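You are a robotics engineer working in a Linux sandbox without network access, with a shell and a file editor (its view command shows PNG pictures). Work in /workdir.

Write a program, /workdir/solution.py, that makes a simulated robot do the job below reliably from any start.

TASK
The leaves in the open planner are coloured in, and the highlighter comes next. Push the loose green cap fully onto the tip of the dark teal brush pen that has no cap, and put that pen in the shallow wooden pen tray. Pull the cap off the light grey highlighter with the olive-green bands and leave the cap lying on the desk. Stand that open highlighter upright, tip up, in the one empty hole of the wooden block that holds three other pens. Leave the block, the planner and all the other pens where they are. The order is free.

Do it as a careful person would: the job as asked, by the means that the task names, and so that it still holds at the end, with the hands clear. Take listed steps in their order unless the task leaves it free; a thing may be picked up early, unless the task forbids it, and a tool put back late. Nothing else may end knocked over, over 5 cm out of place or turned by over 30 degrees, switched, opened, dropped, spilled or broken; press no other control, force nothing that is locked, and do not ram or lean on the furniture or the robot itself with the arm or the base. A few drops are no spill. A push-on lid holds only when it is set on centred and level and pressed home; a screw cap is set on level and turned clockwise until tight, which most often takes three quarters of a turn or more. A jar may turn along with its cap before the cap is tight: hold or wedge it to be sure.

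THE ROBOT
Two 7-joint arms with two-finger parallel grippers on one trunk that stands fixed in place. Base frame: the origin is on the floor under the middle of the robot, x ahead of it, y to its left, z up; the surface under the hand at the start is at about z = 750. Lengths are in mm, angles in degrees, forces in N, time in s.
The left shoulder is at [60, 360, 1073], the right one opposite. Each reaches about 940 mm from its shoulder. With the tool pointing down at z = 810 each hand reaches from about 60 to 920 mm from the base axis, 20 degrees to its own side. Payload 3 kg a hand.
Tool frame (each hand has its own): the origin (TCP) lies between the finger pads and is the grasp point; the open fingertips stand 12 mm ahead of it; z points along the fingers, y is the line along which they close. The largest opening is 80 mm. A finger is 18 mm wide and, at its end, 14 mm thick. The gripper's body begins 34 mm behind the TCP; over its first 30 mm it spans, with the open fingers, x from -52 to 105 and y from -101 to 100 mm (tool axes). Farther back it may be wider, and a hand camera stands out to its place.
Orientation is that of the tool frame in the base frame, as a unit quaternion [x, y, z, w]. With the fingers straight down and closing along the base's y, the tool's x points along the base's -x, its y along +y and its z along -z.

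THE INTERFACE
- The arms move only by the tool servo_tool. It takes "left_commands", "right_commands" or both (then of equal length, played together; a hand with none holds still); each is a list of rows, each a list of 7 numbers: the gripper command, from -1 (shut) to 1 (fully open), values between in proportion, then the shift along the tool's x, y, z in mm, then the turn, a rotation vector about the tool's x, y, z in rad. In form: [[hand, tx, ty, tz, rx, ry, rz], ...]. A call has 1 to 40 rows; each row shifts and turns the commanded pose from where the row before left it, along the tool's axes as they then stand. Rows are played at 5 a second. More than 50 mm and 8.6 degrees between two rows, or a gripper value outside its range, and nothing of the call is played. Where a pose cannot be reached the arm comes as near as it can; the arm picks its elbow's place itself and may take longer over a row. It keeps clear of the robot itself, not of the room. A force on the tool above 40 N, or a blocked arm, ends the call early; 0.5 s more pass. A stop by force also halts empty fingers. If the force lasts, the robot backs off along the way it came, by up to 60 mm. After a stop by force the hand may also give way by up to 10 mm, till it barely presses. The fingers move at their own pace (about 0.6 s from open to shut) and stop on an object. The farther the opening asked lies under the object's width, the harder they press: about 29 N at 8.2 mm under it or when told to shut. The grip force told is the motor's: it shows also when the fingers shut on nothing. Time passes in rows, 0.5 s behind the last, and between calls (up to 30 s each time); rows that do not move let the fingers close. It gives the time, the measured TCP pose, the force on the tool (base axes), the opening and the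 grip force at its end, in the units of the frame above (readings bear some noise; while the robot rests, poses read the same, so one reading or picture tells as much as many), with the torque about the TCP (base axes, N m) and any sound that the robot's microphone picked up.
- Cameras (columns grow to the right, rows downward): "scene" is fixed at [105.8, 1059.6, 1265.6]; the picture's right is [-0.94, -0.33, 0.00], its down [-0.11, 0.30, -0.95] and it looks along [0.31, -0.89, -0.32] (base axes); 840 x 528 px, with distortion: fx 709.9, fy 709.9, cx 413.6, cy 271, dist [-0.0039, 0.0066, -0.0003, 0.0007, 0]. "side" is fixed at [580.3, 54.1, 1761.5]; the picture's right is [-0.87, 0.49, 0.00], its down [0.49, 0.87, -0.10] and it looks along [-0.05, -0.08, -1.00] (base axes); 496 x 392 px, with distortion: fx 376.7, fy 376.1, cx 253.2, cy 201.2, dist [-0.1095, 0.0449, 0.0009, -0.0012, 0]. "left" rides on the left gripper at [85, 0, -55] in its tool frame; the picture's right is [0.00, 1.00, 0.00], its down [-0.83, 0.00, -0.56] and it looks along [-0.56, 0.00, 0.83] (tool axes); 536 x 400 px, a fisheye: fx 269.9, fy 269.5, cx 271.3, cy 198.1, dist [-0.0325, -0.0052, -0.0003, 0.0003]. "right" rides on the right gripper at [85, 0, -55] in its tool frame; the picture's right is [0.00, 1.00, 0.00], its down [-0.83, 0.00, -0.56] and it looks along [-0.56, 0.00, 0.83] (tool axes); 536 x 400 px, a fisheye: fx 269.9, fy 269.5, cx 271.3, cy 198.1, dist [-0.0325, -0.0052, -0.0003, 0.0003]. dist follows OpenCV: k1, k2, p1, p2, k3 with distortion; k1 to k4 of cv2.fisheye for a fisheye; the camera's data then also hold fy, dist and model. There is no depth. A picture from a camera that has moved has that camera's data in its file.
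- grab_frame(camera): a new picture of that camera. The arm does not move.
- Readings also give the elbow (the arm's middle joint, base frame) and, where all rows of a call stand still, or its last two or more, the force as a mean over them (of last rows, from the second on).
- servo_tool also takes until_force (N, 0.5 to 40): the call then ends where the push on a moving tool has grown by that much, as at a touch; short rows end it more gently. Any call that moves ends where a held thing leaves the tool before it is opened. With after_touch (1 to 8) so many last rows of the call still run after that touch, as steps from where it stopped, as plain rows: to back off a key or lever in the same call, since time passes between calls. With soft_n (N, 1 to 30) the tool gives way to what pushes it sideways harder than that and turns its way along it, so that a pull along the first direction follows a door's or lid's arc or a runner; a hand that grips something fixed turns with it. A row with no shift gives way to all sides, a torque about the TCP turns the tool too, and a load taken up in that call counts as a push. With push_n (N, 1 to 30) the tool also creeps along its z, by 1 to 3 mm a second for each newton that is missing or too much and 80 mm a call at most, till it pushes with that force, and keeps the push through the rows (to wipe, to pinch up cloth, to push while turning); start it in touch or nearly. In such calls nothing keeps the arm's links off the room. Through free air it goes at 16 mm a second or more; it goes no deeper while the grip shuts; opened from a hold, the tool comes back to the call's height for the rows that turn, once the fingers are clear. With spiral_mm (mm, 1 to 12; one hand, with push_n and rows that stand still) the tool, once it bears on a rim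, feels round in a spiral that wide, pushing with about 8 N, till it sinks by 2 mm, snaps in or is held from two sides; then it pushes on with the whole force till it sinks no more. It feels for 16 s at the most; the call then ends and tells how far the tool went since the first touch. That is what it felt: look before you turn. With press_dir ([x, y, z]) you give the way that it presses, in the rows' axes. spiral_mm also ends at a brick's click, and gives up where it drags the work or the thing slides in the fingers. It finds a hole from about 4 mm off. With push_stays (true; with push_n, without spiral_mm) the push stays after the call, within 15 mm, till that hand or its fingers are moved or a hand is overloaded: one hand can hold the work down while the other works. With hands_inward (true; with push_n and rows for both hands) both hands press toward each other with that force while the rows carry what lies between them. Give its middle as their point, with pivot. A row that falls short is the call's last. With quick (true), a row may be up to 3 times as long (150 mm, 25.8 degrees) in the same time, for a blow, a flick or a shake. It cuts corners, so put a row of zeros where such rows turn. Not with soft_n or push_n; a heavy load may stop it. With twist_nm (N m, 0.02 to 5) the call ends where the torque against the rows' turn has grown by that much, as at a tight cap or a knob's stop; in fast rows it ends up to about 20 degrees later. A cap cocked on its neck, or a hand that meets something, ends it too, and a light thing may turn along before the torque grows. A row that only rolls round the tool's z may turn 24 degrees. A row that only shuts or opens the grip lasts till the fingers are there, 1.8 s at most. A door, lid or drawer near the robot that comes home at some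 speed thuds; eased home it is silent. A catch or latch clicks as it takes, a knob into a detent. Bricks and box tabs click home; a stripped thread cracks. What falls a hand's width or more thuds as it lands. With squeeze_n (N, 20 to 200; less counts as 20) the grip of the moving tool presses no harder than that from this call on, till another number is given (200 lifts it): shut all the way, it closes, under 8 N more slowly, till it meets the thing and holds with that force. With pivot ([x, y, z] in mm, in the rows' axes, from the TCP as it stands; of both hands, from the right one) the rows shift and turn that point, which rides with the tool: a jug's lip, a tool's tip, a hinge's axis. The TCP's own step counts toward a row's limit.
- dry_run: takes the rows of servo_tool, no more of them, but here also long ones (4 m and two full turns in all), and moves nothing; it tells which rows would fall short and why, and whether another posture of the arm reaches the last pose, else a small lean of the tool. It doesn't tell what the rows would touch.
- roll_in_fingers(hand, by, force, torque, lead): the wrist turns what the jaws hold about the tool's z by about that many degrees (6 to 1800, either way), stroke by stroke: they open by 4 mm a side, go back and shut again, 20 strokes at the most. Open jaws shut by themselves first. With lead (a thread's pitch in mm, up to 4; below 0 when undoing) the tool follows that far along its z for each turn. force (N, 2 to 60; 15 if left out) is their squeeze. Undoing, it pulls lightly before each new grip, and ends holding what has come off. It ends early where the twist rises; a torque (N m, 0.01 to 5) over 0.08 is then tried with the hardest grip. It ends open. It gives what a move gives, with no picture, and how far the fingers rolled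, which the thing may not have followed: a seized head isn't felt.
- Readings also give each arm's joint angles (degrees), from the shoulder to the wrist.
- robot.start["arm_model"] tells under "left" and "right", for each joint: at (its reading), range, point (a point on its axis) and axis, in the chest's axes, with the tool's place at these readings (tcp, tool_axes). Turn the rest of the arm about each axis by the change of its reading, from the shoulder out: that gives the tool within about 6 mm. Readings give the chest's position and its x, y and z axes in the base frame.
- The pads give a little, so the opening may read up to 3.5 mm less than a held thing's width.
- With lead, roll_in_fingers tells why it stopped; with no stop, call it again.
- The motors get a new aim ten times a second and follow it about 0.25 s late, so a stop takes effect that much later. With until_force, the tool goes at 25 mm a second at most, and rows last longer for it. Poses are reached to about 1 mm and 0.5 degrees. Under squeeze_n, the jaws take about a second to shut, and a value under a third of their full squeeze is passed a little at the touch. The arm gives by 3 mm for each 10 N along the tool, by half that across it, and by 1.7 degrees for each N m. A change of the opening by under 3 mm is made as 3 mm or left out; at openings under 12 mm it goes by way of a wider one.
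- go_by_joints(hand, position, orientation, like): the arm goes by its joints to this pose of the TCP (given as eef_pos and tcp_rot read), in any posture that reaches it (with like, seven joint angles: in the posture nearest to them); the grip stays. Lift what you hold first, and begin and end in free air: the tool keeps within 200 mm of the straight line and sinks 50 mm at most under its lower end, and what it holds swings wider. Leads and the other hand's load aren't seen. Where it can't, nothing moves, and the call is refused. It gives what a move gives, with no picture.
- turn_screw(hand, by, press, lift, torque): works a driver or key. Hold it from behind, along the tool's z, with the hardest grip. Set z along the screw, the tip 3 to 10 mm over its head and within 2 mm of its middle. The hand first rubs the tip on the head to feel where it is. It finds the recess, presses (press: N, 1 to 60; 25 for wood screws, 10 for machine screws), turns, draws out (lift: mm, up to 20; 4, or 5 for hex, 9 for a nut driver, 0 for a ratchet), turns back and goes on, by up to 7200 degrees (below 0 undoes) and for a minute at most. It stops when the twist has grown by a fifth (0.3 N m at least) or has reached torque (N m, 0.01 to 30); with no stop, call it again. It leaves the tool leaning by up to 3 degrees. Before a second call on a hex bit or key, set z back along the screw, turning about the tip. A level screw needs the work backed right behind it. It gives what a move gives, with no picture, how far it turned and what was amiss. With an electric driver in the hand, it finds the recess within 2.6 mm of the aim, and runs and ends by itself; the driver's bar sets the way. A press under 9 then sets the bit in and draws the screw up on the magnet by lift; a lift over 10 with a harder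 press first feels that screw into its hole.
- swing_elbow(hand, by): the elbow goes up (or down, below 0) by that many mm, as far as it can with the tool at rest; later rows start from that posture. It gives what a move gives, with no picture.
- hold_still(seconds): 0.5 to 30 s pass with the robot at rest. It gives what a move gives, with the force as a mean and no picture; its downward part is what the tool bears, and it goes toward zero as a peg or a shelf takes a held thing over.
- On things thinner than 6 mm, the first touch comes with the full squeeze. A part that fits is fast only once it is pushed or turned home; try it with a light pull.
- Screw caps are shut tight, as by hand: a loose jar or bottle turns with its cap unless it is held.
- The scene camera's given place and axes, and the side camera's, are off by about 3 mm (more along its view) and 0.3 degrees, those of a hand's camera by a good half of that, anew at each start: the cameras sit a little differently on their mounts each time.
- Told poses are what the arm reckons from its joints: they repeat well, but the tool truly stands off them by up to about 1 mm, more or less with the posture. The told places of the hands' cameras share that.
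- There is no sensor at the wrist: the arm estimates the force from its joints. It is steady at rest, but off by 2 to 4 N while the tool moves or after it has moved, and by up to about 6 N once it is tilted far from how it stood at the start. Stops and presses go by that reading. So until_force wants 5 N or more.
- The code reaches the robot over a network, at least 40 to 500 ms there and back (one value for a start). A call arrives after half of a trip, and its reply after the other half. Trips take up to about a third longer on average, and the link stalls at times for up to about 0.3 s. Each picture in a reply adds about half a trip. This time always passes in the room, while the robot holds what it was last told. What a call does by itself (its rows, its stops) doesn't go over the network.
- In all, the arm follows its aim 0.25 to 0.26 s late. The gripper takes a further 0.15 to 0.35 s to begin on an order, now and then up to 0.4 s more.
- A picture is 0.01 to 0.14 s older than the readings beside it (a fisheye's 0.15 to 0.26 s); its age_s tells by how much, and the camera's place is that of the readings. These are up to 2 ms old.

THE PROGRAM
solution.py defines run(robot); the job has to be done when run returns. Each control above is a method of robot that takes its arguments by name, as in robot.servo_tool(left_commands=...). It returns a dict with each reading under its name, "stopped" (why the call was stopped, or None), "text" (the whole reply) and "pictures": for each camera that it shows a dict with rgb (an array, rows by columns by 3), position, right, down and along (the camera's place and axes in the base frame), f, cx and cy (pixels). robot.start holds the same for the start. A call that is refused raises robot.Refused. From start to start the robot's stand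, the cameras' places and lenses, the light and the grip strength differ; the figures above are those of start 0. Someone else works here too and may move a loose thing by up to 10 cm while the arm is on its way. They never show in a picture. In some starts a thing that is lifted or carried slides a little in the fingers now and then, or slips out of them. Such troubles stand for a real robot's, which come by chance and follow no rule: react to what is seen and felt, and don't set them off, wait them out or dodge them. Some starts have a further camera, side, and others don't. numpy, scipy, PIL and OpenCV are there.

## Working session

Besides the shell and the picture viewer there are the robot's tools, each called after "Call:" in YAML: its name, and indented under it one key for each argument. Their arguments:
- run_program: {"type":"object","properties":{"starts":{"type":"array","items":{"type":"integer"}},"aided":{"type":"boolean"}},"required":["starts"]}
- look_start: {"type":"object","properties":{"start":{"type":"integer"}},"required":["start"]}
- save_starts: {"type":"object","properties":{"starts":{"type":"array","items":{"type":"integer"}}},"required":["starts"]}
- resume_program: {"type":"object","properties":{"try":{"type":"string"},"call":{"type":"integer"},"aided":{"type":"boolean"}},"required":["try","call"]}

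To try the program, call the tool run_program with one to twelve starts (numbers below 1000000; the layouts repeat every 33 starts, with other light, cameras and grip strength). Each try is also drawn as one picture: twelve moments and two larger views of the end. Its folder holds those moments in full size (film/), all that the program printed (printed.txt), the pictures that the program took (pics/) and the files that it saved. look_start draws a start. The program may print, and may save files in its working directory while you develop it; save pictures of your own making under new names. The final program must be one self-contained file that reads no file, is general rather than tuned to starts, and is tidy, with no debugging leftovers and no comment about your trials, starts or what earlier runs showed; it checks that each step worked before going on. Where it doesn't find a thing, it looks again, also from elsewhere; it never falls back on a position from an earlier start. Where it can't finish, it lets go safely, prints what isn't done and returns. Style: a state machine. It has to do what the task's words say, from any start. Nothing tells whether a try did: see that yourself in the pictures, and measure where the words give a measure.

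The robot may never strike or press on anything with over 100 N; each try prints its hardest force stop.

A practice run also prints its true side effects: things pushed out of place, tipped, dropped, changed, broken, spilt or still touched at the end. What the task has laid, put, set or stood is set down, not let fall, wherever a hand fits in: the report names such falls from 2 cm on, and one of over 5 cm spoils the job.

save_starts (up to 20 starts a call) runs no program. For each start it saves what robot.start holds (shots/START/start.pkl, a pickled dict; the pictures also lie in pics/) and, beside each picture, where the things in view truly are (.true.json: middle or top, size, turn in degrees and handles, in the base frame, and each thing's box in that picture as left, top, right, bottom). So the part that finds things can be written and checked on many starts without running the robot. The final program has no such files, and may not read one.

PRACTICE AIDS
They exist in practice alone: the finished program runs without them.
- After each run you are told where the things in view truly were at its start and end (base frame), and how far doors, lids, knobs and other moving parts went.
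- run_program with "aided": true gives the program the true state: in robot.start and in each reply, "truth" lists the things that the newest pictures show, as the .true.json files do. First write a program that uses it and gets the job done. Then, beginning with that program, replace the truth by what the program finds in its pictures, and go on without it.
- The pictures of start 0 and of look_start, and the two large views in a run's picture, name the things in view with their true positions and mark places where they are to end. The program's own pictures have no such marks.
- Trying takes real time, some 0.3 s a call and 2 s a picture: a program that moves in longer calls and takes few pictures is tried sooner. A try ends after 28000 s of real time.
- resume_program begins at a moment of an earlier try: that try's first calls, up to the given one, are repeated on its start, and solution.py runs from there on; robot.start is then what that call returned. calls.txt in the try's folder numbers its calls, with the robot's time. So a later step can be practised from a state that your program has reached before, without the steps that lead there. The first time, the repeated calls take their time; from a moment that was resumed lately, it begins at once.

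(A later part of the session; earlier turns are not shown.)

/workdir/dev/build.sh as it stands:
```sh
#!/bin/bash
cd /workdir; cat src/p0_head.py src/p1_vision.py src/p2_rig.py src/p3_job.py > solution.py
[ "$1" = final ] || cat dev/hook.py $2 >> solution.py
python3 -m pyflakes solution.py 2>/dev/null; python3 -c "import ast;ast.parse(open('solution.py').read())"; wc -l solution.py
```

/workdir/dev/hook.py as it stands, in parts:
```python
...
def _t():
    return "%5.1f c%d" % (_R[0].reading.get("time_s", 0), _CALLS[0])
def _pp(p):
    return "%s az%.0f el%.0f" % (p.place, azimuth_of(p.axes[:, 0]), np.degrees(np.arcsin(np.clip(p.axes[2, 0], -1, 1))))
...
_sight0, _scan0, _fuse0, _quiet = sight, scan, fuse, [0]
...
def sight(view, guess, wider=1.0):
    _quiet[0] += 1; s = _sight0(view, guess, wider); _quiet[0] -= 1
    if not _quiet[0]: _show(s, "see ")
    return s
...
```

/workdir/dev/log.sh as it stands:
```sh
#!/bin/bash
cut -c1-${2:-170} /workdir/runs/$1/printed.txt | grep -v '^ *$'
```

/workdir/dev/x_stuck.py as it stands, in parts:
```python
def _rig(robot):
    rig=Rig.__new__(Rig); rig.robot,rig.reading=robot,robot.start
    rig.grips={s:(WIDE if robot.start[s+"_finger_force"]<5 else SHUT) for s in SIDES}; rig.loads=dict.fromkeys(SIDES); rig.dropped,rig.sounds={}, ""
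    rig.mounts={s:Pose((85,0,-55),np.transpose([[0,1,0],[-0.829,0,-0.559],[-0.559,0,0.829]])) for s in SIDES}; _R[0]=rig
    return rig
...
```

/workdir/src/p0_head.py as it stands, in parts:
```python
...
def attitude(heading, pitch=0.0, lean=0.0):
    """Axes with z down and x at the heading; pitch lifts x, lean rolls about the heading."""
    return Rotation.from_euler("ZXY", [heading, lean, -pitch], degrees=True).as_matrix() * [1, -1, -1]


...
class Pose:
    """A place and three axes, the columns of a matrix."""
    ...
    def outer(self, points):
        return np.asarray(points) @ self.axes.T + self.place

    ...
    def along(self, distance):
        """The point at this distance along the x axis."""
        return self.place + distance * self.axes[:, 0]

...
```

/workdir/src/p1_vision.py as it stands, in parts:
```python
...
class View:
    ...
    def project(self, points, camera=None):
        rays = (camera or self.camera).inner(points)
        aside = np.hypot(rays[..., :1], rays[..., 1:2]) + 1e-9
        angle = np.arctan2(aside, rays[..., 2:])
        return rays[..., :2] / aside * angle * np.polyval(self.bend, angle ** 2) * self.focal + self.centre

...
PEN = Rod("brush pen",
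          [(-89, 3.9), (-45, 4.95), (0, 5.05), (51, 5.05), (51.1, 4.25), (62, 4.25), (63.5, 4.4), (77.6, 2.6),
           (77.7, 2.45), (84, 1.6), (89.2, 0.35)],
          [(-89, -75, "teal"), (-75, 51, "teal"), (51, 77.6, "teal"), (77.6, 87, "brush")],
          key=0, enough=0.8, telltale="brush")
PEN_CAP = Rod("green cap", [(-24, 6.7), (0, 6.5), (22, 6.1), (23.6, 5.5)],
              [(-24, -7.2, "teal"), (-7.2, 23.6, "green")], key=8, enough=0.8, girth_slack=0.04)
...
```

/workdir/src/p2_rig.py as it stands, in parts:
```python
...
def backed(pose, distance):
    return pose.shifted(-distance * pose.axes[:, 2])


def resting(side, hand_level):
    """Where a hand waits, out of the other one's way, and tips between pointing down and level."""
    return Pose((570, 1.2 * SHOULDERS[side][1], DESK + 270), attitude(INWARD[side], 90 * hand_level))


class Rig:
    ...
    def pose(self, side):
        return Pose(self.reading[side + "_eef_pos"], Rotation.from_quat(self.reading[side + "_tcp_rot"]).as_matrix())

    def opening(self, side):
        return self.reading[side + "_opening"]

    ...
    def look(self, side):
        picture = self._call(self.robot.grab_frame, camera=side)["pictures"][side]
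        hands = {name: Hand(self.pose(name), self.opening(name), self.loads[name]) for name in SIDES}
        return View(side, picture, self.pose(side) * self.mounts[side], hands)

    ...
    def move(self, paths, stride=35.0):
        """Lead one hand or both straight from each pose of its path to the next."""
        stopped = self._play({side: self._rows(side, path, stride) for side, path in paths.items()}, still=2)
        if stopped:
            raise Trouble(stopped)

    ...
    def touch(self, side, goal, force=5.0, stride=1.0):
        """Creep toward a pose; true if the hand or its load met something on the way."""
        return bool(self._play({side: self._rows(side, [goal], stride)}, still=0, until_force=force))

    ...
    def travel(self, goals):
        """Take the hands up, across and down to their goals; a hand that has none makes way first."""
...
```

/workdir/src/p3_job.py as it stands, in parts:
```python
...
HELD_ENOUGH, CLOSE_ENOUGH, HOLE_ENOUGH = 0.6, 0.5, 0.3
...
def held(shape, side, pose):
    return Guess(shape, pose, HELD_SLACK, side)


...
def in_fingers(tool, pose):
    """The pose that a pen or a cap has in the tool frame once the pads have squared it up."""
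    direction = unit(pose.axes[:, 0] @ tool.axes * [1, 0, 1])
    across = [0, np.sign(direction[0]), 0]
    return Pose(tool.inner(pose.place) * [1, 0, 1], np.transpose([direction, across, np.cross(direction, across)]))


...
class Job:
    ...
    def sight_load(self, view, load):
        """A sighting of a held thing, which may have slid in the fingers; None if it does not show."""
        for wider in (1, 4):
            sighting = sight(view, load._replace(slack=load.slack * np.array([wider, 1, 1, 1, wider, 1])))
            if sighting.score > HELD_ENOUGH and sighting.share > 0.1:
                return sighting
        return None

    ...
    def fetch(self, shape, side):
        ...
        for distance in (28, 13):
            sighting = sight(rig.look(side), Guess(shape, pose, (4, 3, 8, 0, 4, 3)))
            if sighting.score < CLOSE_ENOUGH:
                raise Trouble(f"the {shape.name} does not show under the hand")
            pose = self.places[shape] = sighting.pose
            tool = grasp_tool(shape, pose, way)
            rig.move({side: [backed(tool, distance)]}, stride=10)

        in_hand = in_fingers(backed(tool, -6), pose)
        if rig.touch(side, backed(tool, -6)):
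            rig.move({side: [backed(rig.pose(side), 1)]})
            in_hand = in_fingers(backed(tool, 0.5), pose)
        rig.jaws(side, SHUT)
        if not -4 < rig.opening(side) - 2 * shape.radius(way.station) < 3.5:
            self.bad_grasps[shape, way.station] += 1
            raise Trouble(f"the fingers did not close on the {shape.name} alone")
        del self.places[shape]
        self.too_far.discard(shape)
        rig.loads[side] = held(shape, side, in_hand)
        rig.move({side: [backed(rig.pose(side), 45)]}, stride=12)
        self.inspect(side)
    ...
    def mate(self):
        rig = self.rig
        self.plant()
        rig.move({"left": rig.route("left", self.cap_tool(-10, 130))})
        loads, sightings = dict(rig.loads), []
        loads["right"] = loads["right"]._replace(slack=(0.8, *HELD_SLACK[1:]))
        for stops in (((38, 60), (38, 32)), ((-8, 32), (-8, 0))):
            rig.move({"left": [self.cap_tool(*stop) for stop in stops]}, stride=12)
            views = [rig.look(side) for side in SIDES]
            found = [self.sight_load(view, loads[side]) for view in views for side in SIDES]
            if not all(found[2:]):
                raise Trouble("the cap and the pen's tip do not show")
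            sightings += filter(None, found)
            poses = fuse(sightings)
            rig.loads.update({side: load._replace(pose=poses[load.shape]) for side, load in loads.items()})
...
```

Call:
run_program:
  starts: [23,26]
  aided: true

```text
start 23: the program ran to its end; ended at 287 s after 124 calls; force stops 0; side effects: none; picture: runs/017_start23/film.png
truly, at the start (base frame, mm): sage brush pen middle [768.0, -154.0, 767.0], turned 13.0 degrees; pen tray top [450.0, -200.0, 755.0], turned -90.0 degrees; olive highlighter middle [418.0, 50.0, 756.0], turned -90.0 degrees; marker stand's hole top [520.0, 206.0, 754.0], turned 90.0 degrees; sepia fineliner cap middle [521.0, 154.0, 872.0], turned -180.0 degrees; blush highlighter cap middle [521.0, 180.0, 872.0], turned -180.0 degrees; black fineliner cap middle [521.0, 128.0, 872.0], turned -180.0 degrees; sepia fineliner middle [520.0, 154.0, 816.0], turned -180.0 degrees; blush highlighter middle [520.0, 180.0, 816.0], turned -180.0 degrees; black fineliner middle [520.0, 128.0, 816.0], turned -180.0 degrees; marker stand middle [520.0, 167.0, 779.0], turned 90.0 degrees; sand pen cap middle [485.0, 280.0, 756.0], turned 90.0 degrees; sand brush pen middle [561.0, 280.0, 755.0], turned 90.0 degrees; binder clip lever middle [701.0, 131.0, 765.0], turned to 32.9 degrees (shut 0.0, open 67.0); ochre pen cap middle [485.0, 330.0, 756.0], turned 90.0 degrees; ochre brush pen middle [561.0, 330.0, 755.0], turned 90.0 degrees
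truly, at the end (base frame, mm): sage brush pen middle [455.0, -270.0, 761.0], turned 90.0 degrees; pen tray top [450.0, -200.0, 755.0], turned -90.0 degrees; olive highlighter middle [518.0, 207.0, 816.0], turned 0.0 degrees; marker stand's hole top [518.0, 207.0, 754.0], turned 91.0 degrees; eraser middle [580.0, -470.0, 756.0], turned -70.0 degrees; swatch card middle [610.0, 500.0, 750.0], its own corners [[566.0, 547.0, 750.0], [581.0, 443.0, 750.0], [654.0, 453.0, 750.0], [639.0, 557.0, 750.0]], 100% lying open; ochre brush pen middle [561.0, 330.0, 755.0], turned 90.0 degrees; blush highlighter cap middle [520.0, 181.0, 872.0], turned -179.0 degrees; ochre pen cap middle [485.0, 330.0, 756.0], turned 90.0 degrees; sand brush pen middle [561.0, 280.0, 755.0], turned 90.0 degrees; sepia fineliner cap middle [520.0, 155.0, 872.0], turned -179.0 degrees; sand pen cap middle [485.0, 280.0, 756.0], turned 90.0 degrees; label printer's power key middle [666.0, -634.0, 788.0], slid to -0.0 (shut 0.0, open 2.0); blush highlighter middle [518.0, 181.0, 816.0], turned -179.0 degrees; rose brush pen middle [717.0, -267.0, 755.0], turned 154.0 degrees; black fineliner cap middle [520.0, 129.0, 872.0], turned -179.0 degrees
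truly, parts that move: binder clip lever turns from 0 (shut) to 67 (open) degrees: 32.9 at the start, 32.2 to 32.9 on the way, 32.2 at the end; binder clip lever turns from 0 (shut) to 67 (open) degrees: 32.9 at the start, 32.2 to 33.2 on the way, 32.2 at the end; binder clip lever turns from 0 (shut) to 68 (open) degrees: 31.4 at the start, 31.4 to 31.4 on the way, 31.4 at the end; planner cover turns from 0 (shut) to 180 (open) degrees: 177.9 at the start, 177.9 to 177.9 on the way, 177.9 at the end; binder clip lever turns from 0 (shut) to 68 (open) degrees: 31.4 at the start, 31.4 to 31.4 on the way, 31.4 at the end; ink pad lid turns from 0 (shut) to 175 (open) degrees: -0 at the start, -0 to -0 on the way, -0 at the end; label printer's power key slides from 0 (shut) to 2 (open) mm: -0 at the start, -0 to -0 on the way, -0 at the end
5.0 c119 touch left True at [518.9 213.7 834.7] off [0.  0.4 5.8]
    276.6 c120 jaws left 23 22.7 0.1
    see  v37r open highlighter  0.54/1.0 [512.1 201.5 811.9] az32 el87 err[-5.9 -5.5 -4.1]
278.4 c122 WITHDRAW
                                                                                                                                                                                                                                                                                                                                                                                                                                                                                                                                                                                                                                                                                                                                                                                                                                                                                                                                                                                                                                                                                                                                                                                                                                                                                                                                                                                     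                                                                                                                                                                                                                                                                                                                                                                                                                                                                                                                                                                                                                                                                                                                                                                                                                                                                                                   
END 287.4 c124 {} ['lay_cap', 'mate', 'press', 'stand', 'stow', 'uncap', 'withdraw']

start 26: the program ran to its end; ended at 400 s after 146 calls; force stops 0; side effects: none; picture: runs/017_start26/film.png
truly, at the start (base frame, mm): sage brush pen middle [768.0, -104.0, 767.0], turned 13.0 degrees; pen tray top [450.0, -150.0, 755.0], turned -90.0 degrees; olive highlighter middle [418.0, 100.0, 756.0], turned -90.0 degrees; marker stand's hole top [520.0, 256.0, 754.0], turned 90.0 degrees; blush highlighter cap middle [521.0, 230.0, 872.0], turned 180.0 degrees; sepia fineliner cap middle [521.0, 204.0, 872.0], turned 180.0 degrees; black fineliner cap middle [521.0, 178.0, 872.0], turned 180.0 degrees; blush highlighter middle [520.0, 230.0, 816.0], turned 180.0 degrees; sepia fineliner middle [520.0, 204.0, 816.0], turned 180.0 degrees; black fineliner middle [520.0, 178.0, 816.0], turned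 180.0 degrees; mist pen cap middle [522.0, -147.0, 761.0], turned -90.0 degrees; cocoa pen cap middle [521.0, -126.0, 761.0], turned -90.0 degrees; brick pen cap middle [520.0, -167.0, 761.0], turned -90.0 degrees; sky pen cap middle [520.0, -106.0, 761.0], turned -90.0 degrees; plum pen cap middle [522.0, -85.0, 761.0], turned -90.0 degrees; coral pen cap middle [521.0, -65.0, 761.0], turned -90.0 degrees
truly, at the end (base frame, mm): sage brush pen middle [456.0, -221.0, 760.0], turned 90.0 degrees; pen tray top [450.0, -150.0, 755.0], turned -90.0 degrees; olive highlighter middle [519.0, 257.0, 816.0], turned 0.0 degrees; marker stand's hole top [520.0, 256.0, 754.0], turned 90.0 degrees; blush highlighter cap middle [521.0, 230.0, 872.0], turned 180.0 degrees; eraser middle [580.0, -420.0, 756.0], turned -70.0 degrees; ochre brush pen middle [561.0, 380.0, 755.0], turned 90.0 degrees; sepia fineliner cap middle [521.0, 204.0, 872.0], turned 180.0 degrees; ochre pen cap middle [485.0, 380.0, 756.0], turned 90.0 degrees; sand brush pen middle [561.0, 330.0, 755.0], turned 90.0 degrees; label printer's power key middle [666.0, -584.0, 788.0], slid to -0.0 (shut 0.0, open 2.0); black fineliner cap middle [521.0, 178.0, 872.0], turned 180.0 degrees; blush highlighter middle [520.0, 230.0, 816.0], turned 180.0 degrees; sand pen cap middle [485.0, 330.0, 756.0], turned 90.0 degrees; misspelt label middle [595.0, -590.0, 750.0], turned -66.0 degrees; sepia fineliner middle [520.0, 204.0, 816.0], turned 180.0 degrees
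truly, parts that move: binder clip lever turns from 0 (shut) to 67 (open) degrees: 32.9 at the start, 32.1 to 32.9 on the way, 32.1 at the end; planner cover turns from 0 (shut) to 180 (open) degrees: 177.9 at the start, 177.9 to 178 on the way, 177.9 at the end; binder clip lever turns from 0 (shut) to 68 (open) degrees: 31.4 at the start, 31.4 to 31.4 on the way, 31.4 at the end; binder clip lever turns from 0 (shut) to 68 (open) degrees: 31.4 at the start, 31.4 to 31.4 on the way, 31.4 at the end; label printer's power key slides from 0 (shut) to 2 (open) mm: -0 at the start, -0 to -0 on the way, -0 at the end; binder clip lever turns from 0 (shut) to 67 (open) degrees: 32.8 at the start, 32.4 to 33.6 on the way, 32.4 at the end
touch left True at [520.4 265.3 835.1] off [0.7 0.5 5.4]
    387.5 c142 jaws left 23 22.6 0.0
    see  v42r open highlighter  0.78/1.0 [518.6 255.6 814.9] az25 el84 err[-0.4 -1.4 -1.1]
389.6 c144 WITHDRAW
                                                                                                                                                                                                                                                                                                                                                                                                                                                                                                                                                                                                                                                                                                                                                                                                                                                                                                                                                                                                                                                                                                                                                                                                                                                                                                                                                                                                                                                                                                            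                                                                                                                                                                                                                                                                                                                                                                                                                                                                                                                                                                                                                                                                                                                                                                            
END 399.7 c146 {'mate': 1} ['lay_cap', 'mate', 'press', 'stand', 'stow', 'uncap', 'withdraw']
```

```bash
cd /workdir; dev/log.sh 017_start23 150 | sed -n '/MATE/,/STOW/p;/STAND/,$p'; echo; dev/log.sh 017_start26 150 | sed -n '/FETCH brush/,/STOW/p' | grep -v "^    scan"
```

```text
 74.3 c34 MATE
    spot 0.0 [ 630. -130.  750.] az180 el0
    see  v13r brush pen*        0.98/0.5 [-33.6  -1.9   6.2] az0 el-1 err[-2.   1.6  4.2]
    fuse brush pen [-32.9  -0.7   6.7] az0 el-2  err[-0.6  1.7  4.8]
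     89.5 c39 touch right True at [ 628.7 -135.1  877.8] off [-0.   0.3 15.6]
    see  v14l green cap*        0.35/0.2 [-1.9  0.3  6.3] az1 el-2 err[-0.   1.4  3.7]
    see  v14l green cap*        0.80/0.2 [13.4  0.5  7.8] az0 el-18 err[ 0.1 -0.3 19. ]
    see  v14l brush pen*        0.91/0.3 [-37.5   0.4   4.9] az-0 el-1 err[ 0.3 -1.   0.1]
    see  v15r green cap*        0.94/0.8 [0.1 1.9 6.2] az-0 el1 err[-1.5  1.2  5.7]
    see  v15r brush pen*        0.88/0.5 [-33.8  -1.9   7.5] az0 el-2 err[-1.   2.3  3.7]
    fuse green cap [-3.5  0.3  6.3] az-0 el1  err[-0.1  1.4  2.2]
    fuse brush pen [-37.5  -0.7   6.4] az-0 el-1  err[-0.2  0.8  0. ]
    see  v16l green cap*        0.95/0.2 [-3.6  0.7  7.3] az0 el0 err[-0.4  0.8  1.2]
    see  v16l brush pen*        0.88/0.1 [-37.2  -0.6   5.1] az0 el-1 err[-0.6 -0.5  0.4]
    see  v16l brush pen*        0.92/0.1 [-34.3  -1.2   5.5] az0 el-0 err[-1.   0.1  3.3]
    see  v17r green cap*        0.97/0.6 [-1.4 -0.2  5. ] az0 el4 err[0.1 3.2 3.3]
    see  v17r brush pen*        0.98/0.5 [-33.9  -1.9   6.9] az0 el-1 err[-1.2  1.7  3.7]
    fuse green cap [-4.1  0.2  6.5] az-0 el3  err[-0.1  1.6  0.6]
    fuse brush pen [-37.4  -0.7   6.1] az-0 el-0  err[-0.4  0.4  0.2]
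    104.9 c48 touch left False at [ 629.5 -120.2  949.8] off [-0.1  0.4 -0.1]
    110.1 c49 touch left True at [ 629.2 -121.4  920.9] off [-0.1  0.2  6. ]
    111.9 c50 jaws left 25 24.8 0.1
113.5 c51 PRESS
    115.3 c52 jaws left 0 0.0 32.9
    120.0 c54 touch left True at [ 630.1 -126.5  950.9] off [-0.1  0.2  8.2]
       heard: snap
    123.6 c55 touch left True at [ 630.9 -127.1  949.4] off [ 0.8 -0.6 26.5]
    130.2 c57 MOVE ERR left [ 570.  432. 1020.] [-2.2  0.2  2.5] 0.5 [-21.2, 26.3, -11.7, 111.5, 68.4, 113.8, 36.5]
    see  v18r capped brush pen* 0.83/0.5 [-35.6  -1.9   8.3] az0 el-1 err[-0.8  2.8  1.8]
    see  v18r brush pen*        0.49/0.5 [-36.5  -1.6   3.8] az1 el-7 err[-2.1 -1.5  1.1]
130.2 c58 STOW
247.0 c107 STAND
    scan v32r wooden block      0.93/1.0 [513.9 162.8 748.7] az90 el-0
    scan v32r wooden block      0.79/1.0 [513.3 136.8 749.7] az90 el-0
    see  v32r wooden block      0.93/1.0 [514.7 163.1 748. ] az90 el-0
    see  v34r wooden block      0.94/1.0 [515.6 163.1 748.1] az91 el-0
    see  v33l open highlighter* 0.77/0.5 [-15.    0.5   5.6] az0 el-1 err[0.4 1.6 3.6]
    see  v34r open highlighter* 0.80/0.8 [-20.1   2.4  10. ] az-0 el-0 err[-1.5 -2.8 -1.5]
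    fuse wooden block [517.  165.6 748. ] az90 el-0 
    fuse open highlighter [-18.6   0.8   7.7] az0 el0  err[ 0.1 -0.5  0. ]
    see  v36r wooden block      0.92/0.9 [515.9 163.3 747.9] az90 el-0
    see  v35l open highlighter* 0.76/0.5 [-15.    0.5   9.5] az0 el-3 err[ 0.2 -2.6  3.3]
    see  v36r open highlighter* 0.79/0.8 [-20.9   2.3  10.3] az-1 el-0 err[-1.7 -3.5 -2.6]
    fuse wooden block [518. 165. 748.] az90 el-0 
    fuse open highlighter [-19.4   1.1   9.1] az0 el0  err[-0.5 -2.3 -1.1]
    267.5 c118 touch left False at [519.  213.6 883.2] off [0.1 0.2 1.3]
    275.0 c119 touch left True at [518.9 213.7 834.7] off [0.  0.4 5.8]
    276.6 c120 jaws left 23 22.7 0.1
    see  v37r open highlighter  0.54/1.0 [512.1 201.5 811.9] az32 el87 err[-5.9 -5.5 -4.1]
278.4 c122 WITHDRAW
END 287.4 c124 {} ['lay_cap', 'mate', 'press', 'stand', 'stow', 'uncap', 'withdraw']

  6.9 c6 FETCH brush pen right
    see  v05r brush pen         0.98/1.0 [ 767.1 -102.9  763.1] az98 el4 err[-0.9  1.1 -3.9]
    see  v06r brush pen         0.91/1.0 [ 768.  -105.3  763.8] az98 el6 err[-0.  -1.3 -3.2]
    see  v07r brush pen         0.84/1.0 [ 768.3 -104.3  766.4] az99 el6 err[ 0.3 -0.3 -0.6]
     48.3 c16 touch right True at [763.2 -71.2 777.7] off [-0.  -0.2  6.6]
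     52.2 c18 jaws right 0 9.1 40.6
    see  v08r brush pen*        0.94/0.5 [-32.2  -0.4   6.5] az-0 el-3 err[-0.5  1.7  0.5]
    fuse brush pen [-32.3  -0.1   6.7] az-0 el-3  err[-0.2  1.7  0.3]
 54.4 c20 FETCH green cap left
    see  v09l green cap         0.97/1.0 [667.1  48.  764.2] az61 el-1 err[-2.9  0.  -2.8]
    see  v10l green cap         0.98/1.0 [667.4  46.9 765.6] az60 el2 err[-2.6 -1.1 -1.4]
    see  v11l green cap         0.97/1.0 [667.4  47.3 766.3] az60 el3 err[-2.6 -0.7 -0.7]
     81.8 c30 touch left True at [669.7  51.1 775.3] off [-0.2 -0.6  9.2]
     85.7 c32 jaws left 0 11.7 41.6
    see  v12l green cap*        0.97/0.2 [-2.7 -1.3  7.9] az-0 el-1 err[-1.8 -0.1  1.5]
    fuse green cap [-3.2 -0.3  7. ] az-0 el-1  err[-1.2 -1.1  2.4]
 87.9 c34 MATE
    spot 0.0 [ 630. -130.  750.] az180 el0
    see  v13r brush pen*        0.98/0.5 [-33.4  -0.5   5.7] az-0 el-3 err[-1.2 -1.9  2.3]
    fuse brush pen [-32.8  -0.2   6.5] az-0 el-4  err[-0.6 -1.2  2.9]
    105.9 c39 touch right True at [ 628.6 -134.3  875.1] off [-0.1 -0.1 13. ]
       heard: thud
       110.5 c41 STOP stopped in row 12 (left hand): the held thing left the tool; the commanded pose is now the measured one [[-0.1, -1.3, -5.4]]
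Trouble while trying to set the green cap on the brush pen: the left hand has lost its load
113.6 c41 RECOVER
    115.8 c42 jaws left 13 13.0 0.1
125.5 c44 FETCH green cap left
    133.6 c45 MOVE ERR left [634.9 -80.7 940. ] [-2.5  0.6 -0.1] 0.5 [23.7, 39.0, 14.7, 83.1, 3.3, 58.3, 92.7]
    see  v14l green cap         0.27/1.0 [612.9 -99.7 760.6] az-119 el1 err[  4.9 -26.7   4.6]
    see  v15l green cap         0.87/1.0 [608.8 -76.8 753.2] az132 el1 err[ 0.8 -3.8 -2.8]
    see  v16l green cap         0.68/1.0 [608.3 -75.9 754.4] az132 el2 err[ 0.3 -2.9 -1.6]
    150.5 c53 touch left True at [605.3 -72.7 763. ] off [ 0.4 -0.5  8.9]
    154.2 c55 jaws left 0 11.7 41.1
    see  v17l green cap*        0.88/0.2 [-2.8 -1.3  6.5] az-0 el-1 err[-0.9 -1.4 -0.3]
    fuse green cap [-3.7 -0.3  6.5] az0 el-1  err[ 0.4 -1.4 -0.3]
156.4 c57 MATE
    spot 0.0 [ 630. -130.  750.] az180 el0
    see  v18r brush pen*        0.98/0.5 [-34.1  -0.5   5.8] az-0 el-3 err[-0.9 -2.5  2. ]
    fuse brush pen [-34.3  -0.2   6.4] az-0 el-3  err[-0.4 -2.1  1.7]
    172.0 c61 touch right True at [ 628.8 -134.5  876.2] off [ 0.  -0.3 12.6]
    see  v19l green cap*        0.92/0.4 [ 1.6 -1.7  8.7] az0 el2 err[1.8 1.  5.7]
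    see  v19l brush pen*        0.90/0.3 [-38.6   1.4   8.5] az-0 el-3 err[ 1.4 -0.2 -2.8]
    see  v20r green cap*        0.83/0.7 [-3.2  0.3  8.7] az-0 el-2 err[-0.2  0.7  0.9]
    see  v20r brush pen*        0.77/0.5 [-33.6  -0.6   7.4] az0 el-5 err[-0.7 -0.2  2.2]
    fuse green cap [-4.4 -0.3  8.2] az-0 el-1  err[ 0.3  1.4 -0.3]
    fuse brush pen [-36.6  -0.2   7.7] az-0 el-2  err[-0.4 -0.3 -0.8]
    see  v21l green cap*        0.99/0.3 [-7.4 -1.4 10.6] az-0 el3 err[ 1.7 -0.9 -2.7]
    see  v21l brush pen*        0.88/0.1 [-36.5   0.6   7.4] az-0 el-0 err[ 0.3 -0.8 -0.7]
    see  v21l brush pen*        0.88/0.1 [-35.6   0.5   7.2] az-0 el0 err[ 0.1 -0.9  0.3]
    see  v22r green cap*        0.96/0.6 [-2.4  0.8 10.3] az-0 el0 err[-0.5 -1.   2.4]
    see  v22r brush pen*        0.95/0.5 [-34.2  -0.5   5.9] az-0 el-3 err[-1.3 -1.7  1.7]
    fuse green cap [-4.3 -0.2  8.7] az0 el0  err[0.3 0.7 0.5]
    fuse brush pen [-36.5  -0.2   7.5] az-0 el-2  err[-0.5 -0.4 -0.7]
    191.2 c70 touch left False at [ 629.1 -119.3  948. ] off [ 0.1 -0.3 -1.6]
    196.4 c71 touch left True at [ 628.6 -119.6  920.7] off [-0.4 -0.1  6.1]
    198.6 c72 jaws left 23 23.1 0.0
200.6 c73 PRESS
    202.7 c74 jaws left 0 0.0 30.8
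    208.3 c76 touch left True at [ 630.5 -126.1  949.3] off [0.2 0.5 7.4]
       heard: snap
    212.0 c77 touch left True at [ 630.6 -126.6  948. ] off [ 0.1 -0.5 26.7]
    see  v23r capped brush pen* 0.86/0.4 [-33.9  -0.6   7.9] az0 el-4 err[-0.7  0.7  1.8]
    see  v23r brush pen*        0.46/0.4 [-35.5  -0.7   4.7] az-1 el-9 err[-2.  -2.4  0.4]
219.3 c80 STOW
```

```bash
cd /workdir && sed -n '1,/^    return rig/p' dev/x_stuck.py > dev/x_rig.py && cat dev/x_rig.py > dev/x_creep.py && cat >> dev/x_creep.py <<'E'
def run(robot):
    rig=_rig(robot)
    rig.loads["left"]=held(PEN_CAP,"left",Pose((-4,0,7))); rig.loads["right"]=held(PEN,"right",Pose((-33,0,7)))
    try:
        rig.travel({"left":resting("left",True),"right":resting("right",True)})
        for k in range(12):
            for g in (Pose((600,100,930),attitude(280,90)),resting("left",True)):
                rig.move({"left":[g]})
                rig.move({"left":[g]})
            _quiet[0]+=1
            v=rig.look("left"); s=sight(v,rig.loads["left"])
            _quiet[0]-=1
            print(_t(),rig.opening("left"),rig.reading["left_finger_force"],rig.opening("right"),_pp(s.pose),v.project(rig.pose("left").outer(s.pose.along(23.6))))
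    except Trouble as t: print(t)
    print(" "*2200)
E
dev/build.sh dev dev/x_creep.py; grep -n "MATE" runs/015_start19/printed.txt runs/015_start21/printed.txt; for r in 014_start6 014_start7 014_start17 015_start9 015_start19 015_start20 015_start21 015_start22 015_start24; do echo $r $(grep -E "jaws left (0|2[0-9]) " runs/$r/printed.txt | head -2 | awk '{print $6}') $(grep "fuse green" runs/$r/printed.txt | sed 's/.*cap \(\[[^]]*\]\).*/\1/'); done
```

```text
1406 solution.py
runs/015_start19/printed.txt:37: 79.7 c32 MATE
runs/015_start21/printed.txt:36: 76.5 c32 MATE
014_start6 12.2 25.0 [-4.2 -0.4 6. ] [-4.6 -0.8 6.8] [-4.7 -0.7 6.9]
014_start7 11.8 25.1 [-3.4 0.2 6.6] [-4.6 -0.3 7.4] [-4.5 -0.3 7.4]
014_start17 11.7 24.6 [-4.2 -0.1 5.9] [-5.6 -0.4 7. ] [-5.5 -0.5 6.9]
015_start9 11.9 23.8 [-3.3 0.2 6.5] [-4.5 0.8 5.4] [-4.4 1.3 7.5]
015_start19 12.0 25.0 [-5.6 0.1 5. ] [-7.1 -0.1 5.3] [-6.9 -0.1 5.4]
015_start20 12.0 24.9 [-4.7 -0.3 5.5] [-7.7 -0.7 6.4] [-6. -0.9 5.9]
015_start21 11.9 24.8 [-4.8 -0.1 5.4] [-4.8 -0.4 5.7] [-4.6 -0.5 6.2]
015_start22 12.2 24.4 [-5. 0.3 5.4] [-3.3 1.1 5.6] [-3.2 1.1 5.8]
015_start24 11.9 24.9 [-2.8 -0.1 7. ] [-2.4 0.3 8.2] [-2.4 0.3 8.2]
```

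Call:
resume_program:
  try: "015_start19"
  call: 32

```text
start 19: the program ran to its end; ended at 209 s after 62 calls; force stops 0; side effects: pen sage is still touched; pen sage/cap is still touched; picture: runs/018_start19/film.png
truly, at the start (base frame, mm): sage brush pen middle [768.0, -154.0, 767.0], turned 13.0 degrees; pen tray top [450.0, -200.0, 755.0], turned -90.0 degrees; olive highlighter middle [418.0, 50.0, 756.0], turned -90.0 degrees; marker stand's hole top [520.0, 206.0, 754.0], turned 90.0 degrees; blush highlighter cap middle [521.0, 180.0, 872.0], turned 180.0 degrees; sepia fineliner cap middle [521.0, 154.0, 872.0], turned 180.0 degrees; black fineliner cap middle [521.0, 128.0, 872.0], turned 180.0 degrees; blush highlighter middle [520.0, 180.0, 816.0], turned 180.0 degrees; sepia fineliner middle [520.0, 154.0, 816.0], turned 180.0 degrees; black fineliner middle [520.0, 128.0, 816.0], turned 180.0 degrees; marker stand middle [520.0, 167.0, 779.0], turned 90.0 degrees; sand brush pen middle [561.0, 280.0, 755.0], turned 90.0 degrees; sand pen cap middle [485.0, 280.0, 756.0], turned 90.0 degrees; ochre brush pen middle [561.0, 330.0, 755.0], turned 90.0 degrees; ochre pen cap middle [485.0, 330.0, 756.0], turned 90.0 degrees; binder clip lever middle [701.0, 131.0, 765.0], turned to 32.9 degrees (shut 0.0, open 67.0)
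truly, at the end (base frame, mm): sage brush pen middle [570.0, -426.0, 989.0], turned 31.0 degrees; pen tray top [450.0, -200.0, 755.0], turned -90.0 degrees; olive highlighter middle [418.0, 50.0, 756.0], turned -90.0 degrees; marker stand's hole top [520.0, 206.0, 754.0], turned 90.0 degrees; sage pen cap middle [570.0, 424.0, 1014.0], turned 1.0 degrees; eraser middle [580.0, -470.0, 756.0], turned -70.0 degrees; swatch card middle [610.0, 500.0, 750.0], its own corners [[566.0, 547.0, 750.0], [581.0, 443.0, 750.0], [654.0, 453.0, 750.0], [639.0, 557.0, 750.0]], 100% lying open; ochre brush pen middle [561.0, 330.0, 755.0], turned 90.0 degrees; blush highlighter cap middle [521.0, 180.0, 872.0], turned 180.0 degrees; sand brush pen middle [561.0, 280.0, 755.0], turned 90.0 degrees; sepia fineliner cap middle [521.0, 154.0, 872.0], turned 180.0 degrees; ink pad lid middle [749.0, 500.0, 764.0], turned to -0.0 degrees (shut 0.0, open 175.0); label printer's power key middle [666.0, -634.0, 788.0], slid to -0.0 (shut 0.0, open 2.0); blush highlighter middle [520.0, 180.0, 816.0], turned 180.0 degrees; black fineliner cap middle [521.0, 128.0, 872.0], turned 180.0 degrees; rose brush pen middle [717.0, -267.0, 755.0], turned 154.0 degrees
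truly, parts that move: binder clip lever turns from 0 (shut) to 67 (open) degrees: 32.9 at the start, 32.3 to 32.9 on the way, 32.3 at the end; binder clip lever turns from 0 (shut) to 67 (open) degrees: 32.9 at the start, 32.4 to 33.2 on the way, 33.2 at the end; planner cover turns from 0 (shut) to 180 (open) degrees: 177.9 at the start, 177.9 to 178 on the way, 177.9 at the end; binder clip lever turns from 0 (shut) to 68 (open) degrees: 31.4 at the start, 31.4 to 31.4 on the way, 31.4 at the end; binder clip lever turns from 0 (shut) to 68 (open) degrees: 31.4 at the start, 31.4 to 31.4 on the way, 31.4 at the end; binder clip lever turns from 0 (shut) to 67 (open) degrees: 32 at the start, 32 to 32 on the way, 32 at the end; ink pad lid turns from 0 (shut) to 175 (open) degrees: -0 at the start, -0 to -0 on the way, -0 at the end; label printer's power key slides from 0 (shut) to 2 (open) mm: -0 at the start, -0 to -0 on the way, -0 at the end
2 [-4.5  1.3  4.7] az0 el1 [275.1 262.4]
178.7 c47 12.0 23.2 9.2 [-4.6  1.3  5.1] az-0 el-0 [275.2 262.4]
188.7 c52 12.0 23.2 9.2 [-4.6  1.3  4.9] az0 el1 [275.1 262.3]
198.5 c57 12.0 23.6 9.2 [-4.3  1.4  4.9] az-0 el-0 [275.2 262.5]
208.4 c62 12.0 23.0 9.2 [-4.4  1.4  5. ] az-0 el-1 [275.2 262.7]
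```

```bash
cd /workdir && cat > dev/patch.py <<'E'
def patch(p):
    s=[open('/workdir/'+p).read()]
    def rep(a,b):
        assert s[0].count(a)==1,(s[0].count(a),a); s[0]=s[0].replace(a,b); open('/workdir/'+p,'w').write(s[0])
    return rep
def between(p,a,b):
    s=open('/workdir/'+p).read(); i=s.index(a); return s[i:s.index(b,i)]
E
python3 - <<'E'
exec(open('/workdir/dev/patch.py').read())
rep=patch('src/p3_job.py')
rep('''        in_hand = in_fingers(backed(tool, -6), pose)
        if rig.touch(side, backed(tool, -6)):
            rig.move({side: [backed(rig.pose(side), 1)]})
            in_hand = in_fingers(backed(tool, 0.5), pose)
''','''        grounded = rig.touch(side, backed(tool, -7))
        in_hand = in_fingers(backed(tool, 1) if grounded else rig.pose(side), pose)
''')
rep("(((38, 60), (38, 32)), ((-8, 32), (-8, 0)))","(((38, 60, 16), (38, 32, 16)), ((-8, 32, 16), (-8, 0, 0)))")
rep('''            if sighting.score > HELD_ENOUGH and sighting.share > 0.1:
                return sighting
''','''            if sighting.score > HELD_ENOUGH:
                return sighting if sighting.share > 0.05 else None
''')
E
dev/build.sh dev
cat > dev/sum.py <<'E'
import sys,re,glob
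for d in sorted(glob.glob('/workdir/runs/%s_start*'%sys.argv[1]),key=lambda d:int(d.split('start')[1])):
    L=open(d+'/printed.txt').read().splitlines(); print('==',d.split('/')[-1],L[-1][:60] if L else '')
    for l in L:
        if re.search('Trouble|STOP|SHORT|thud|Not done|Traceback|Error|PUT_DOWN|look-alike',l): print('   ',l.strip()[:150])
    m=[l for l in L if 'MOVE ERR' in l]; print('    moveerr',len(m),'dry',sum('DRY' in l for l in L),'touches',sum(' touch ' in l for l in L),'hole',[l.split()[4] for l in L if 'open highlighter  ' in l])
E
```

```text
1384 solution.py
```

Call:
run_program:
  starts: [9,25,27,28,29,30,31,32,34,35]
  aided: true

```text
start 9: the program ran to its end; ended at 651 s after 245 calls; force stops 0; side effects: none; picture: runs/019_start9/film.png
truly, at the start (base frame, mm): sage brush pen middle [818.0, -104.0, 767.0], turned 13.0 degrees; pen tray top [500.0, -150.0, 755.0], turned -90.0 degrees; olive highlighter middle [468.0, 100.0, 756.0], turned -90.0 degrees; marker stand's hole top [570.0, 256.0, 754.0], turned 90.0 degrees; blush highlighter cap middle [571.0, 230.0, 872.0], turned 180.0 degrees; sepia fineliner cap middle [571.0, 204.0, 872.0], turned 180.0 degrees; black fineliner cap middle [571.0, 178.0, 872.0], turned 180.0 degrees; brick brush pen middle [494.0, -167.0, 760.0], turned -90.0 degrees; mist brush pen middle [496.0, -147.0, 760.0], turned -90.0 degrees; cocoa brush pen middle [495.0, -126.0, 760.0], turned -90.0 degrees; pen tray middle [500.0, -150.0, 758.0], turned -90.0 degrees; brick pen cap middle [570.0, -167.0, 761.0], turned -90.0 degrees; sky brush pen middle [494.0, -106.0, 760.0], turned -90.0 degrees; mist pen cap middle [572.0, -147.0, 761.0], turned -90.0 degrees; cocoa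 pen cap middle [571.0, -126.0, 761.0], turned -90.0 degrees; plum brush pen middle [496.0, -85.0, 760.0], turned -90.0 degrees
truly, at the end (base frame, mm): sage brush pen middle [645.0, -119.0, 755.0], turned -170.0 degrees; pen tray top [500.0, -150.0, 755.0], turned -90.0 degrees; olive highlighter middle [682.0, -99.0, 756.0], turned -170.0 degrees; marker stand's hole top [568.0, 229.0, 754.0], turned 90.0 degrees; blush highlighter cap middle [568.0, 204.0, 872.0], turned 180.0 degrees; ochre pen cap middle [535.0, 380.0, 756.0], turned 90.0 degrees; eraser middle [630.0, -420.0, 756.0], turned -70.0 degrees; ochre brush pen middle [611.0, 380.0, 755.0], turned 90.0 degrees; sand pen cap middle [535.0, 330.0, 756.0], turned 90.0 degrees; sand brush pen middle [611.0, 330.0, 755.0], turned 90.0 degrees; sage pen cap middle [597.0, 304.0, 756.0], turned 51.0 degrees; sepia fineliner cap middle [569.0, 172.0, 872.0], turned 180.0 degrees; swatch card middle [660.0, 550.0, 750.0], its own corners [[616.0, 597.0, 750.0], [631.0, 493.0, 750.0], [704.0, 503.0, 750.0], [689.0, 607.0, 750.0]], 100% lying open; blush highlighter middle [567.0, 204.0, 816.0], turned 180.0 degrees; label printer's power key middle [716.0, -584.0, 788.0], slid to -0.0 (shut 0.0, open 2.0); black fineliner cap middle [570.0, 151.0, 872.0], turned 178.0 degrees
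truly, parts that move: binder clip lever turns from 0 (shut) to 67 (open) degrees: 32.9 at the start, 32.1 to 32.9 on the way, 32.2 at the end; planner cover turns from 0 (shut) to 180 (open) degrees: 177.9 at the start, 177.9 to 178 on the way, 177.9 at the end; binder clip lever turns from 0 (shut) to 68 (open) degrees: 31.4 at the start, 31.4 to 31.4 on the way, 31.4 at the end; label printer's power key slides from 0 (shut) to 2 (open) mm: -0 at the start, -0 to -0 on the way, -0 at the end; binder clip lever turns from 0 (shut) to 67 (open) degrees: 32.5 at the start, 32.3 to 32.5 on the way, 32.3 at the end; binder clip lever turns from 0 (shut) to 68 (open) degrees: 31.4 at the start, 31.4 to 31.4 on the way, 31.4 at the end; binder clip lever turns from 0 (shut) to 67 (open) degrees: 32.2 at the start, 32.2 to 32.2 on the way, 32.2 at the end; ink pad lid turns from 0 (shut) to 175 (open) degrees: -0 at the start, -0 to -0 on the way, -0 at the end
Not done: set the green cap on the brush pen
Not done: push the green cap home
Not done: lay the brush pen in the tray
Not done: lay the highlighter's cap on the desk
Not done: stand the highlighter in the block
                                                                                                                                                                                                                                                                                                                                                                                                                                                                                                                                                                                                                                                                                                                                                                                                                                                                                                                                                                                                                                                                                                                                                                                                                                                                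                                                                                                                                                                                                                                                                                                                                                                                                                                                                                                                                                                                                                                                                                                                                                                                                                                                                                                                                                                                                                        
END 650.5 c245 {'mate': 8, 'uncap': 1, 'lay_cap': 8, 'stand': 8} ['uncap', 'withdraw']

start 25: the program ran to its end; ended at 324 s after 121 calls; force stops 0; side effects: none; picture: runs/019_start25/film.png
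truly, at the start (base frame, mm): sage brush pen middle [768.0, -104.0, 767.0], turned 13.0 degrees; pen tray top [450.0, -150.0, 755.0], turned -90.0 degrees; olive highlighter middle [418.0, 100.0, 756.0], turned -90.0 degrees; marker stand's hole top [520.0, 256.0, 754.0], turned 90.0 degrees; blush highlighter cap middle [521.0, 230.0, 872.0], turned 180.0 degrees; sepia fineliner cap middle [521.0, 204.0, 872.0], turned 180.0 degrees; black fineliner cap middle [521.0, 178.0, 872.0], turned 180.0 degrees; blush highlighter middle [520.0, 230.0, 816.0], turned 180.0 degrees; sepia fineliner middle [520.0, 204.0, 816.0], turned 180.0 degrees; brick pen cap middle [520.0, -167.0, 761.0], turned -90.0 degrees; mist pen cap middle [522.0, -147.0, 761.0], turned -90.0 degrees; cocoa pen cap middle [521.0, -126.0, 761.0], turned -90.0 degrees; brick brush pen middle [444.0, -167.0, 760.0], turned -90.0 degrees; black fineliner middle [520.0, 178.0, 816.0], turned 180.0 degrees; mist brush pen middle [446.0, -147.0, 760.0], turned -90.0 degrees; sky pen cap middle [520.0, -106.0, 761.0], turned -90.0 degrees
truly, at the end (base frame, mm): sage brush pen middle [456.0, -221.0, 761.0], turned 90.0 degrees; pen tray top [450.0, -150.0, 755.0], turned -90.0 degrees; olive highlighter middle [520.0, 257.0, 816.0], turned 0.0 degrees; marker stand's hole top [520.0, 256.0, 754.0], turned 90.0 degrees; blush highlighter cap middle [521.0, 230.0, 872.0], turned 180.0 degrees; eraser middle [580.0, -420.0, 756.0], turned -70.0 degrees; ochre brush pen middle [561.0, 380.0, 755.0], turned 90.0 degrees; sepia fineliner cap middle [521.0, 204.0, 872.0], turned 180.0 degrees; ochre pen cap middle [485.0, 380.0, 756.0], turned 90.0 degrees; sand brush pen middle [561.0, 330.0, 755.0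], turned 90.0 degrees; label printer's power key middle [666.0, -584.0, 788.0], slid to -0.0 (shut 0.0, open 2.0); black fineliner cap middle [521.0, 178.0, 872.0], turned 180.0 degrees; blush highlighter middle [520.0, 230.0, 816.0], turned 180.0 degrees; sand pen cap middle [485.0, 330.0, 756.0], turned 90.0 degrees; swatch card middle [610.0, 550.0, 750.0], its own corners [[566.0, 597.0, 750.0], [581.0, 493.0, 750.0], [654.0, 503.0, 750.0], [639.0, 607.0, 750.0]], 100% lying open; misspelt label middle [595.0, -590.0, 750.0], turned -66.0 degrees
truly, parts that move: binder clip lever turns from 0 (shut) to 67 (open) degrees: 32.9 at the start, 32.4 to 32.9 on the way, 32.4 at the end; planner cover turns from 0 (shut) to 180 (open) degrees: 177.9 at the start, 177.9 to 177.9 on the way, 177.9 at the end; binder clip lever turns from 0 (shut) to 68 (open) degrees: 31.4 at the start, 31.4 to 31.4 on the way, 31.4 at the end; binder clip lever turns from 0 (shut) to 68 (open) degrees: 31.4 at the start, 31.4 to 31.4 on the way, 31.4 at the end; label printer's power key slides from 0 (shut) to 2 (open) mm: -0 at the start, -0 to -0 on the way, -0 at the end; binder clip lever turns from 0 (shut) to 67 (open) degrees: 32.8 at the start, 32.2 to 32.8 on the way, 32.2 at the end
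 c116 touch left True at [518.6 265.6 837.4] off [-0.1  0.5  5.6]
    312.1 c117 jaws left 23 22.6 0.1
    see  v37r open highlighter  0.61/1.0 [517.6 253.9 813.9] az25 el85 err[-2.4 -3.1 -2.1]
314.2 c119 WITHDRAW
                                                                                                                                                                                                                                                                                                                                                                                                                                                                                                                                                                                                                                                                                                                                                                                                                                                                                                                                                                                                                                                                                                                                                                                                                                                                                                                                                                                                                                                                                                                                                                                                                                                                                                                                                                                                                                                                                                                                                                                                                                                                                                                                                                                                                                                                          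              
END 323.9 c121 {} ['lay_cap', 'mate', 'press', 'stand', 'stow', 'uncap', 'withdraw']

start 27: the program ran to its end; ended at 304 s after 121 calls; force stops 1, the hardest at 40 N; side effects: none; picture: runs/019_start27/film.png
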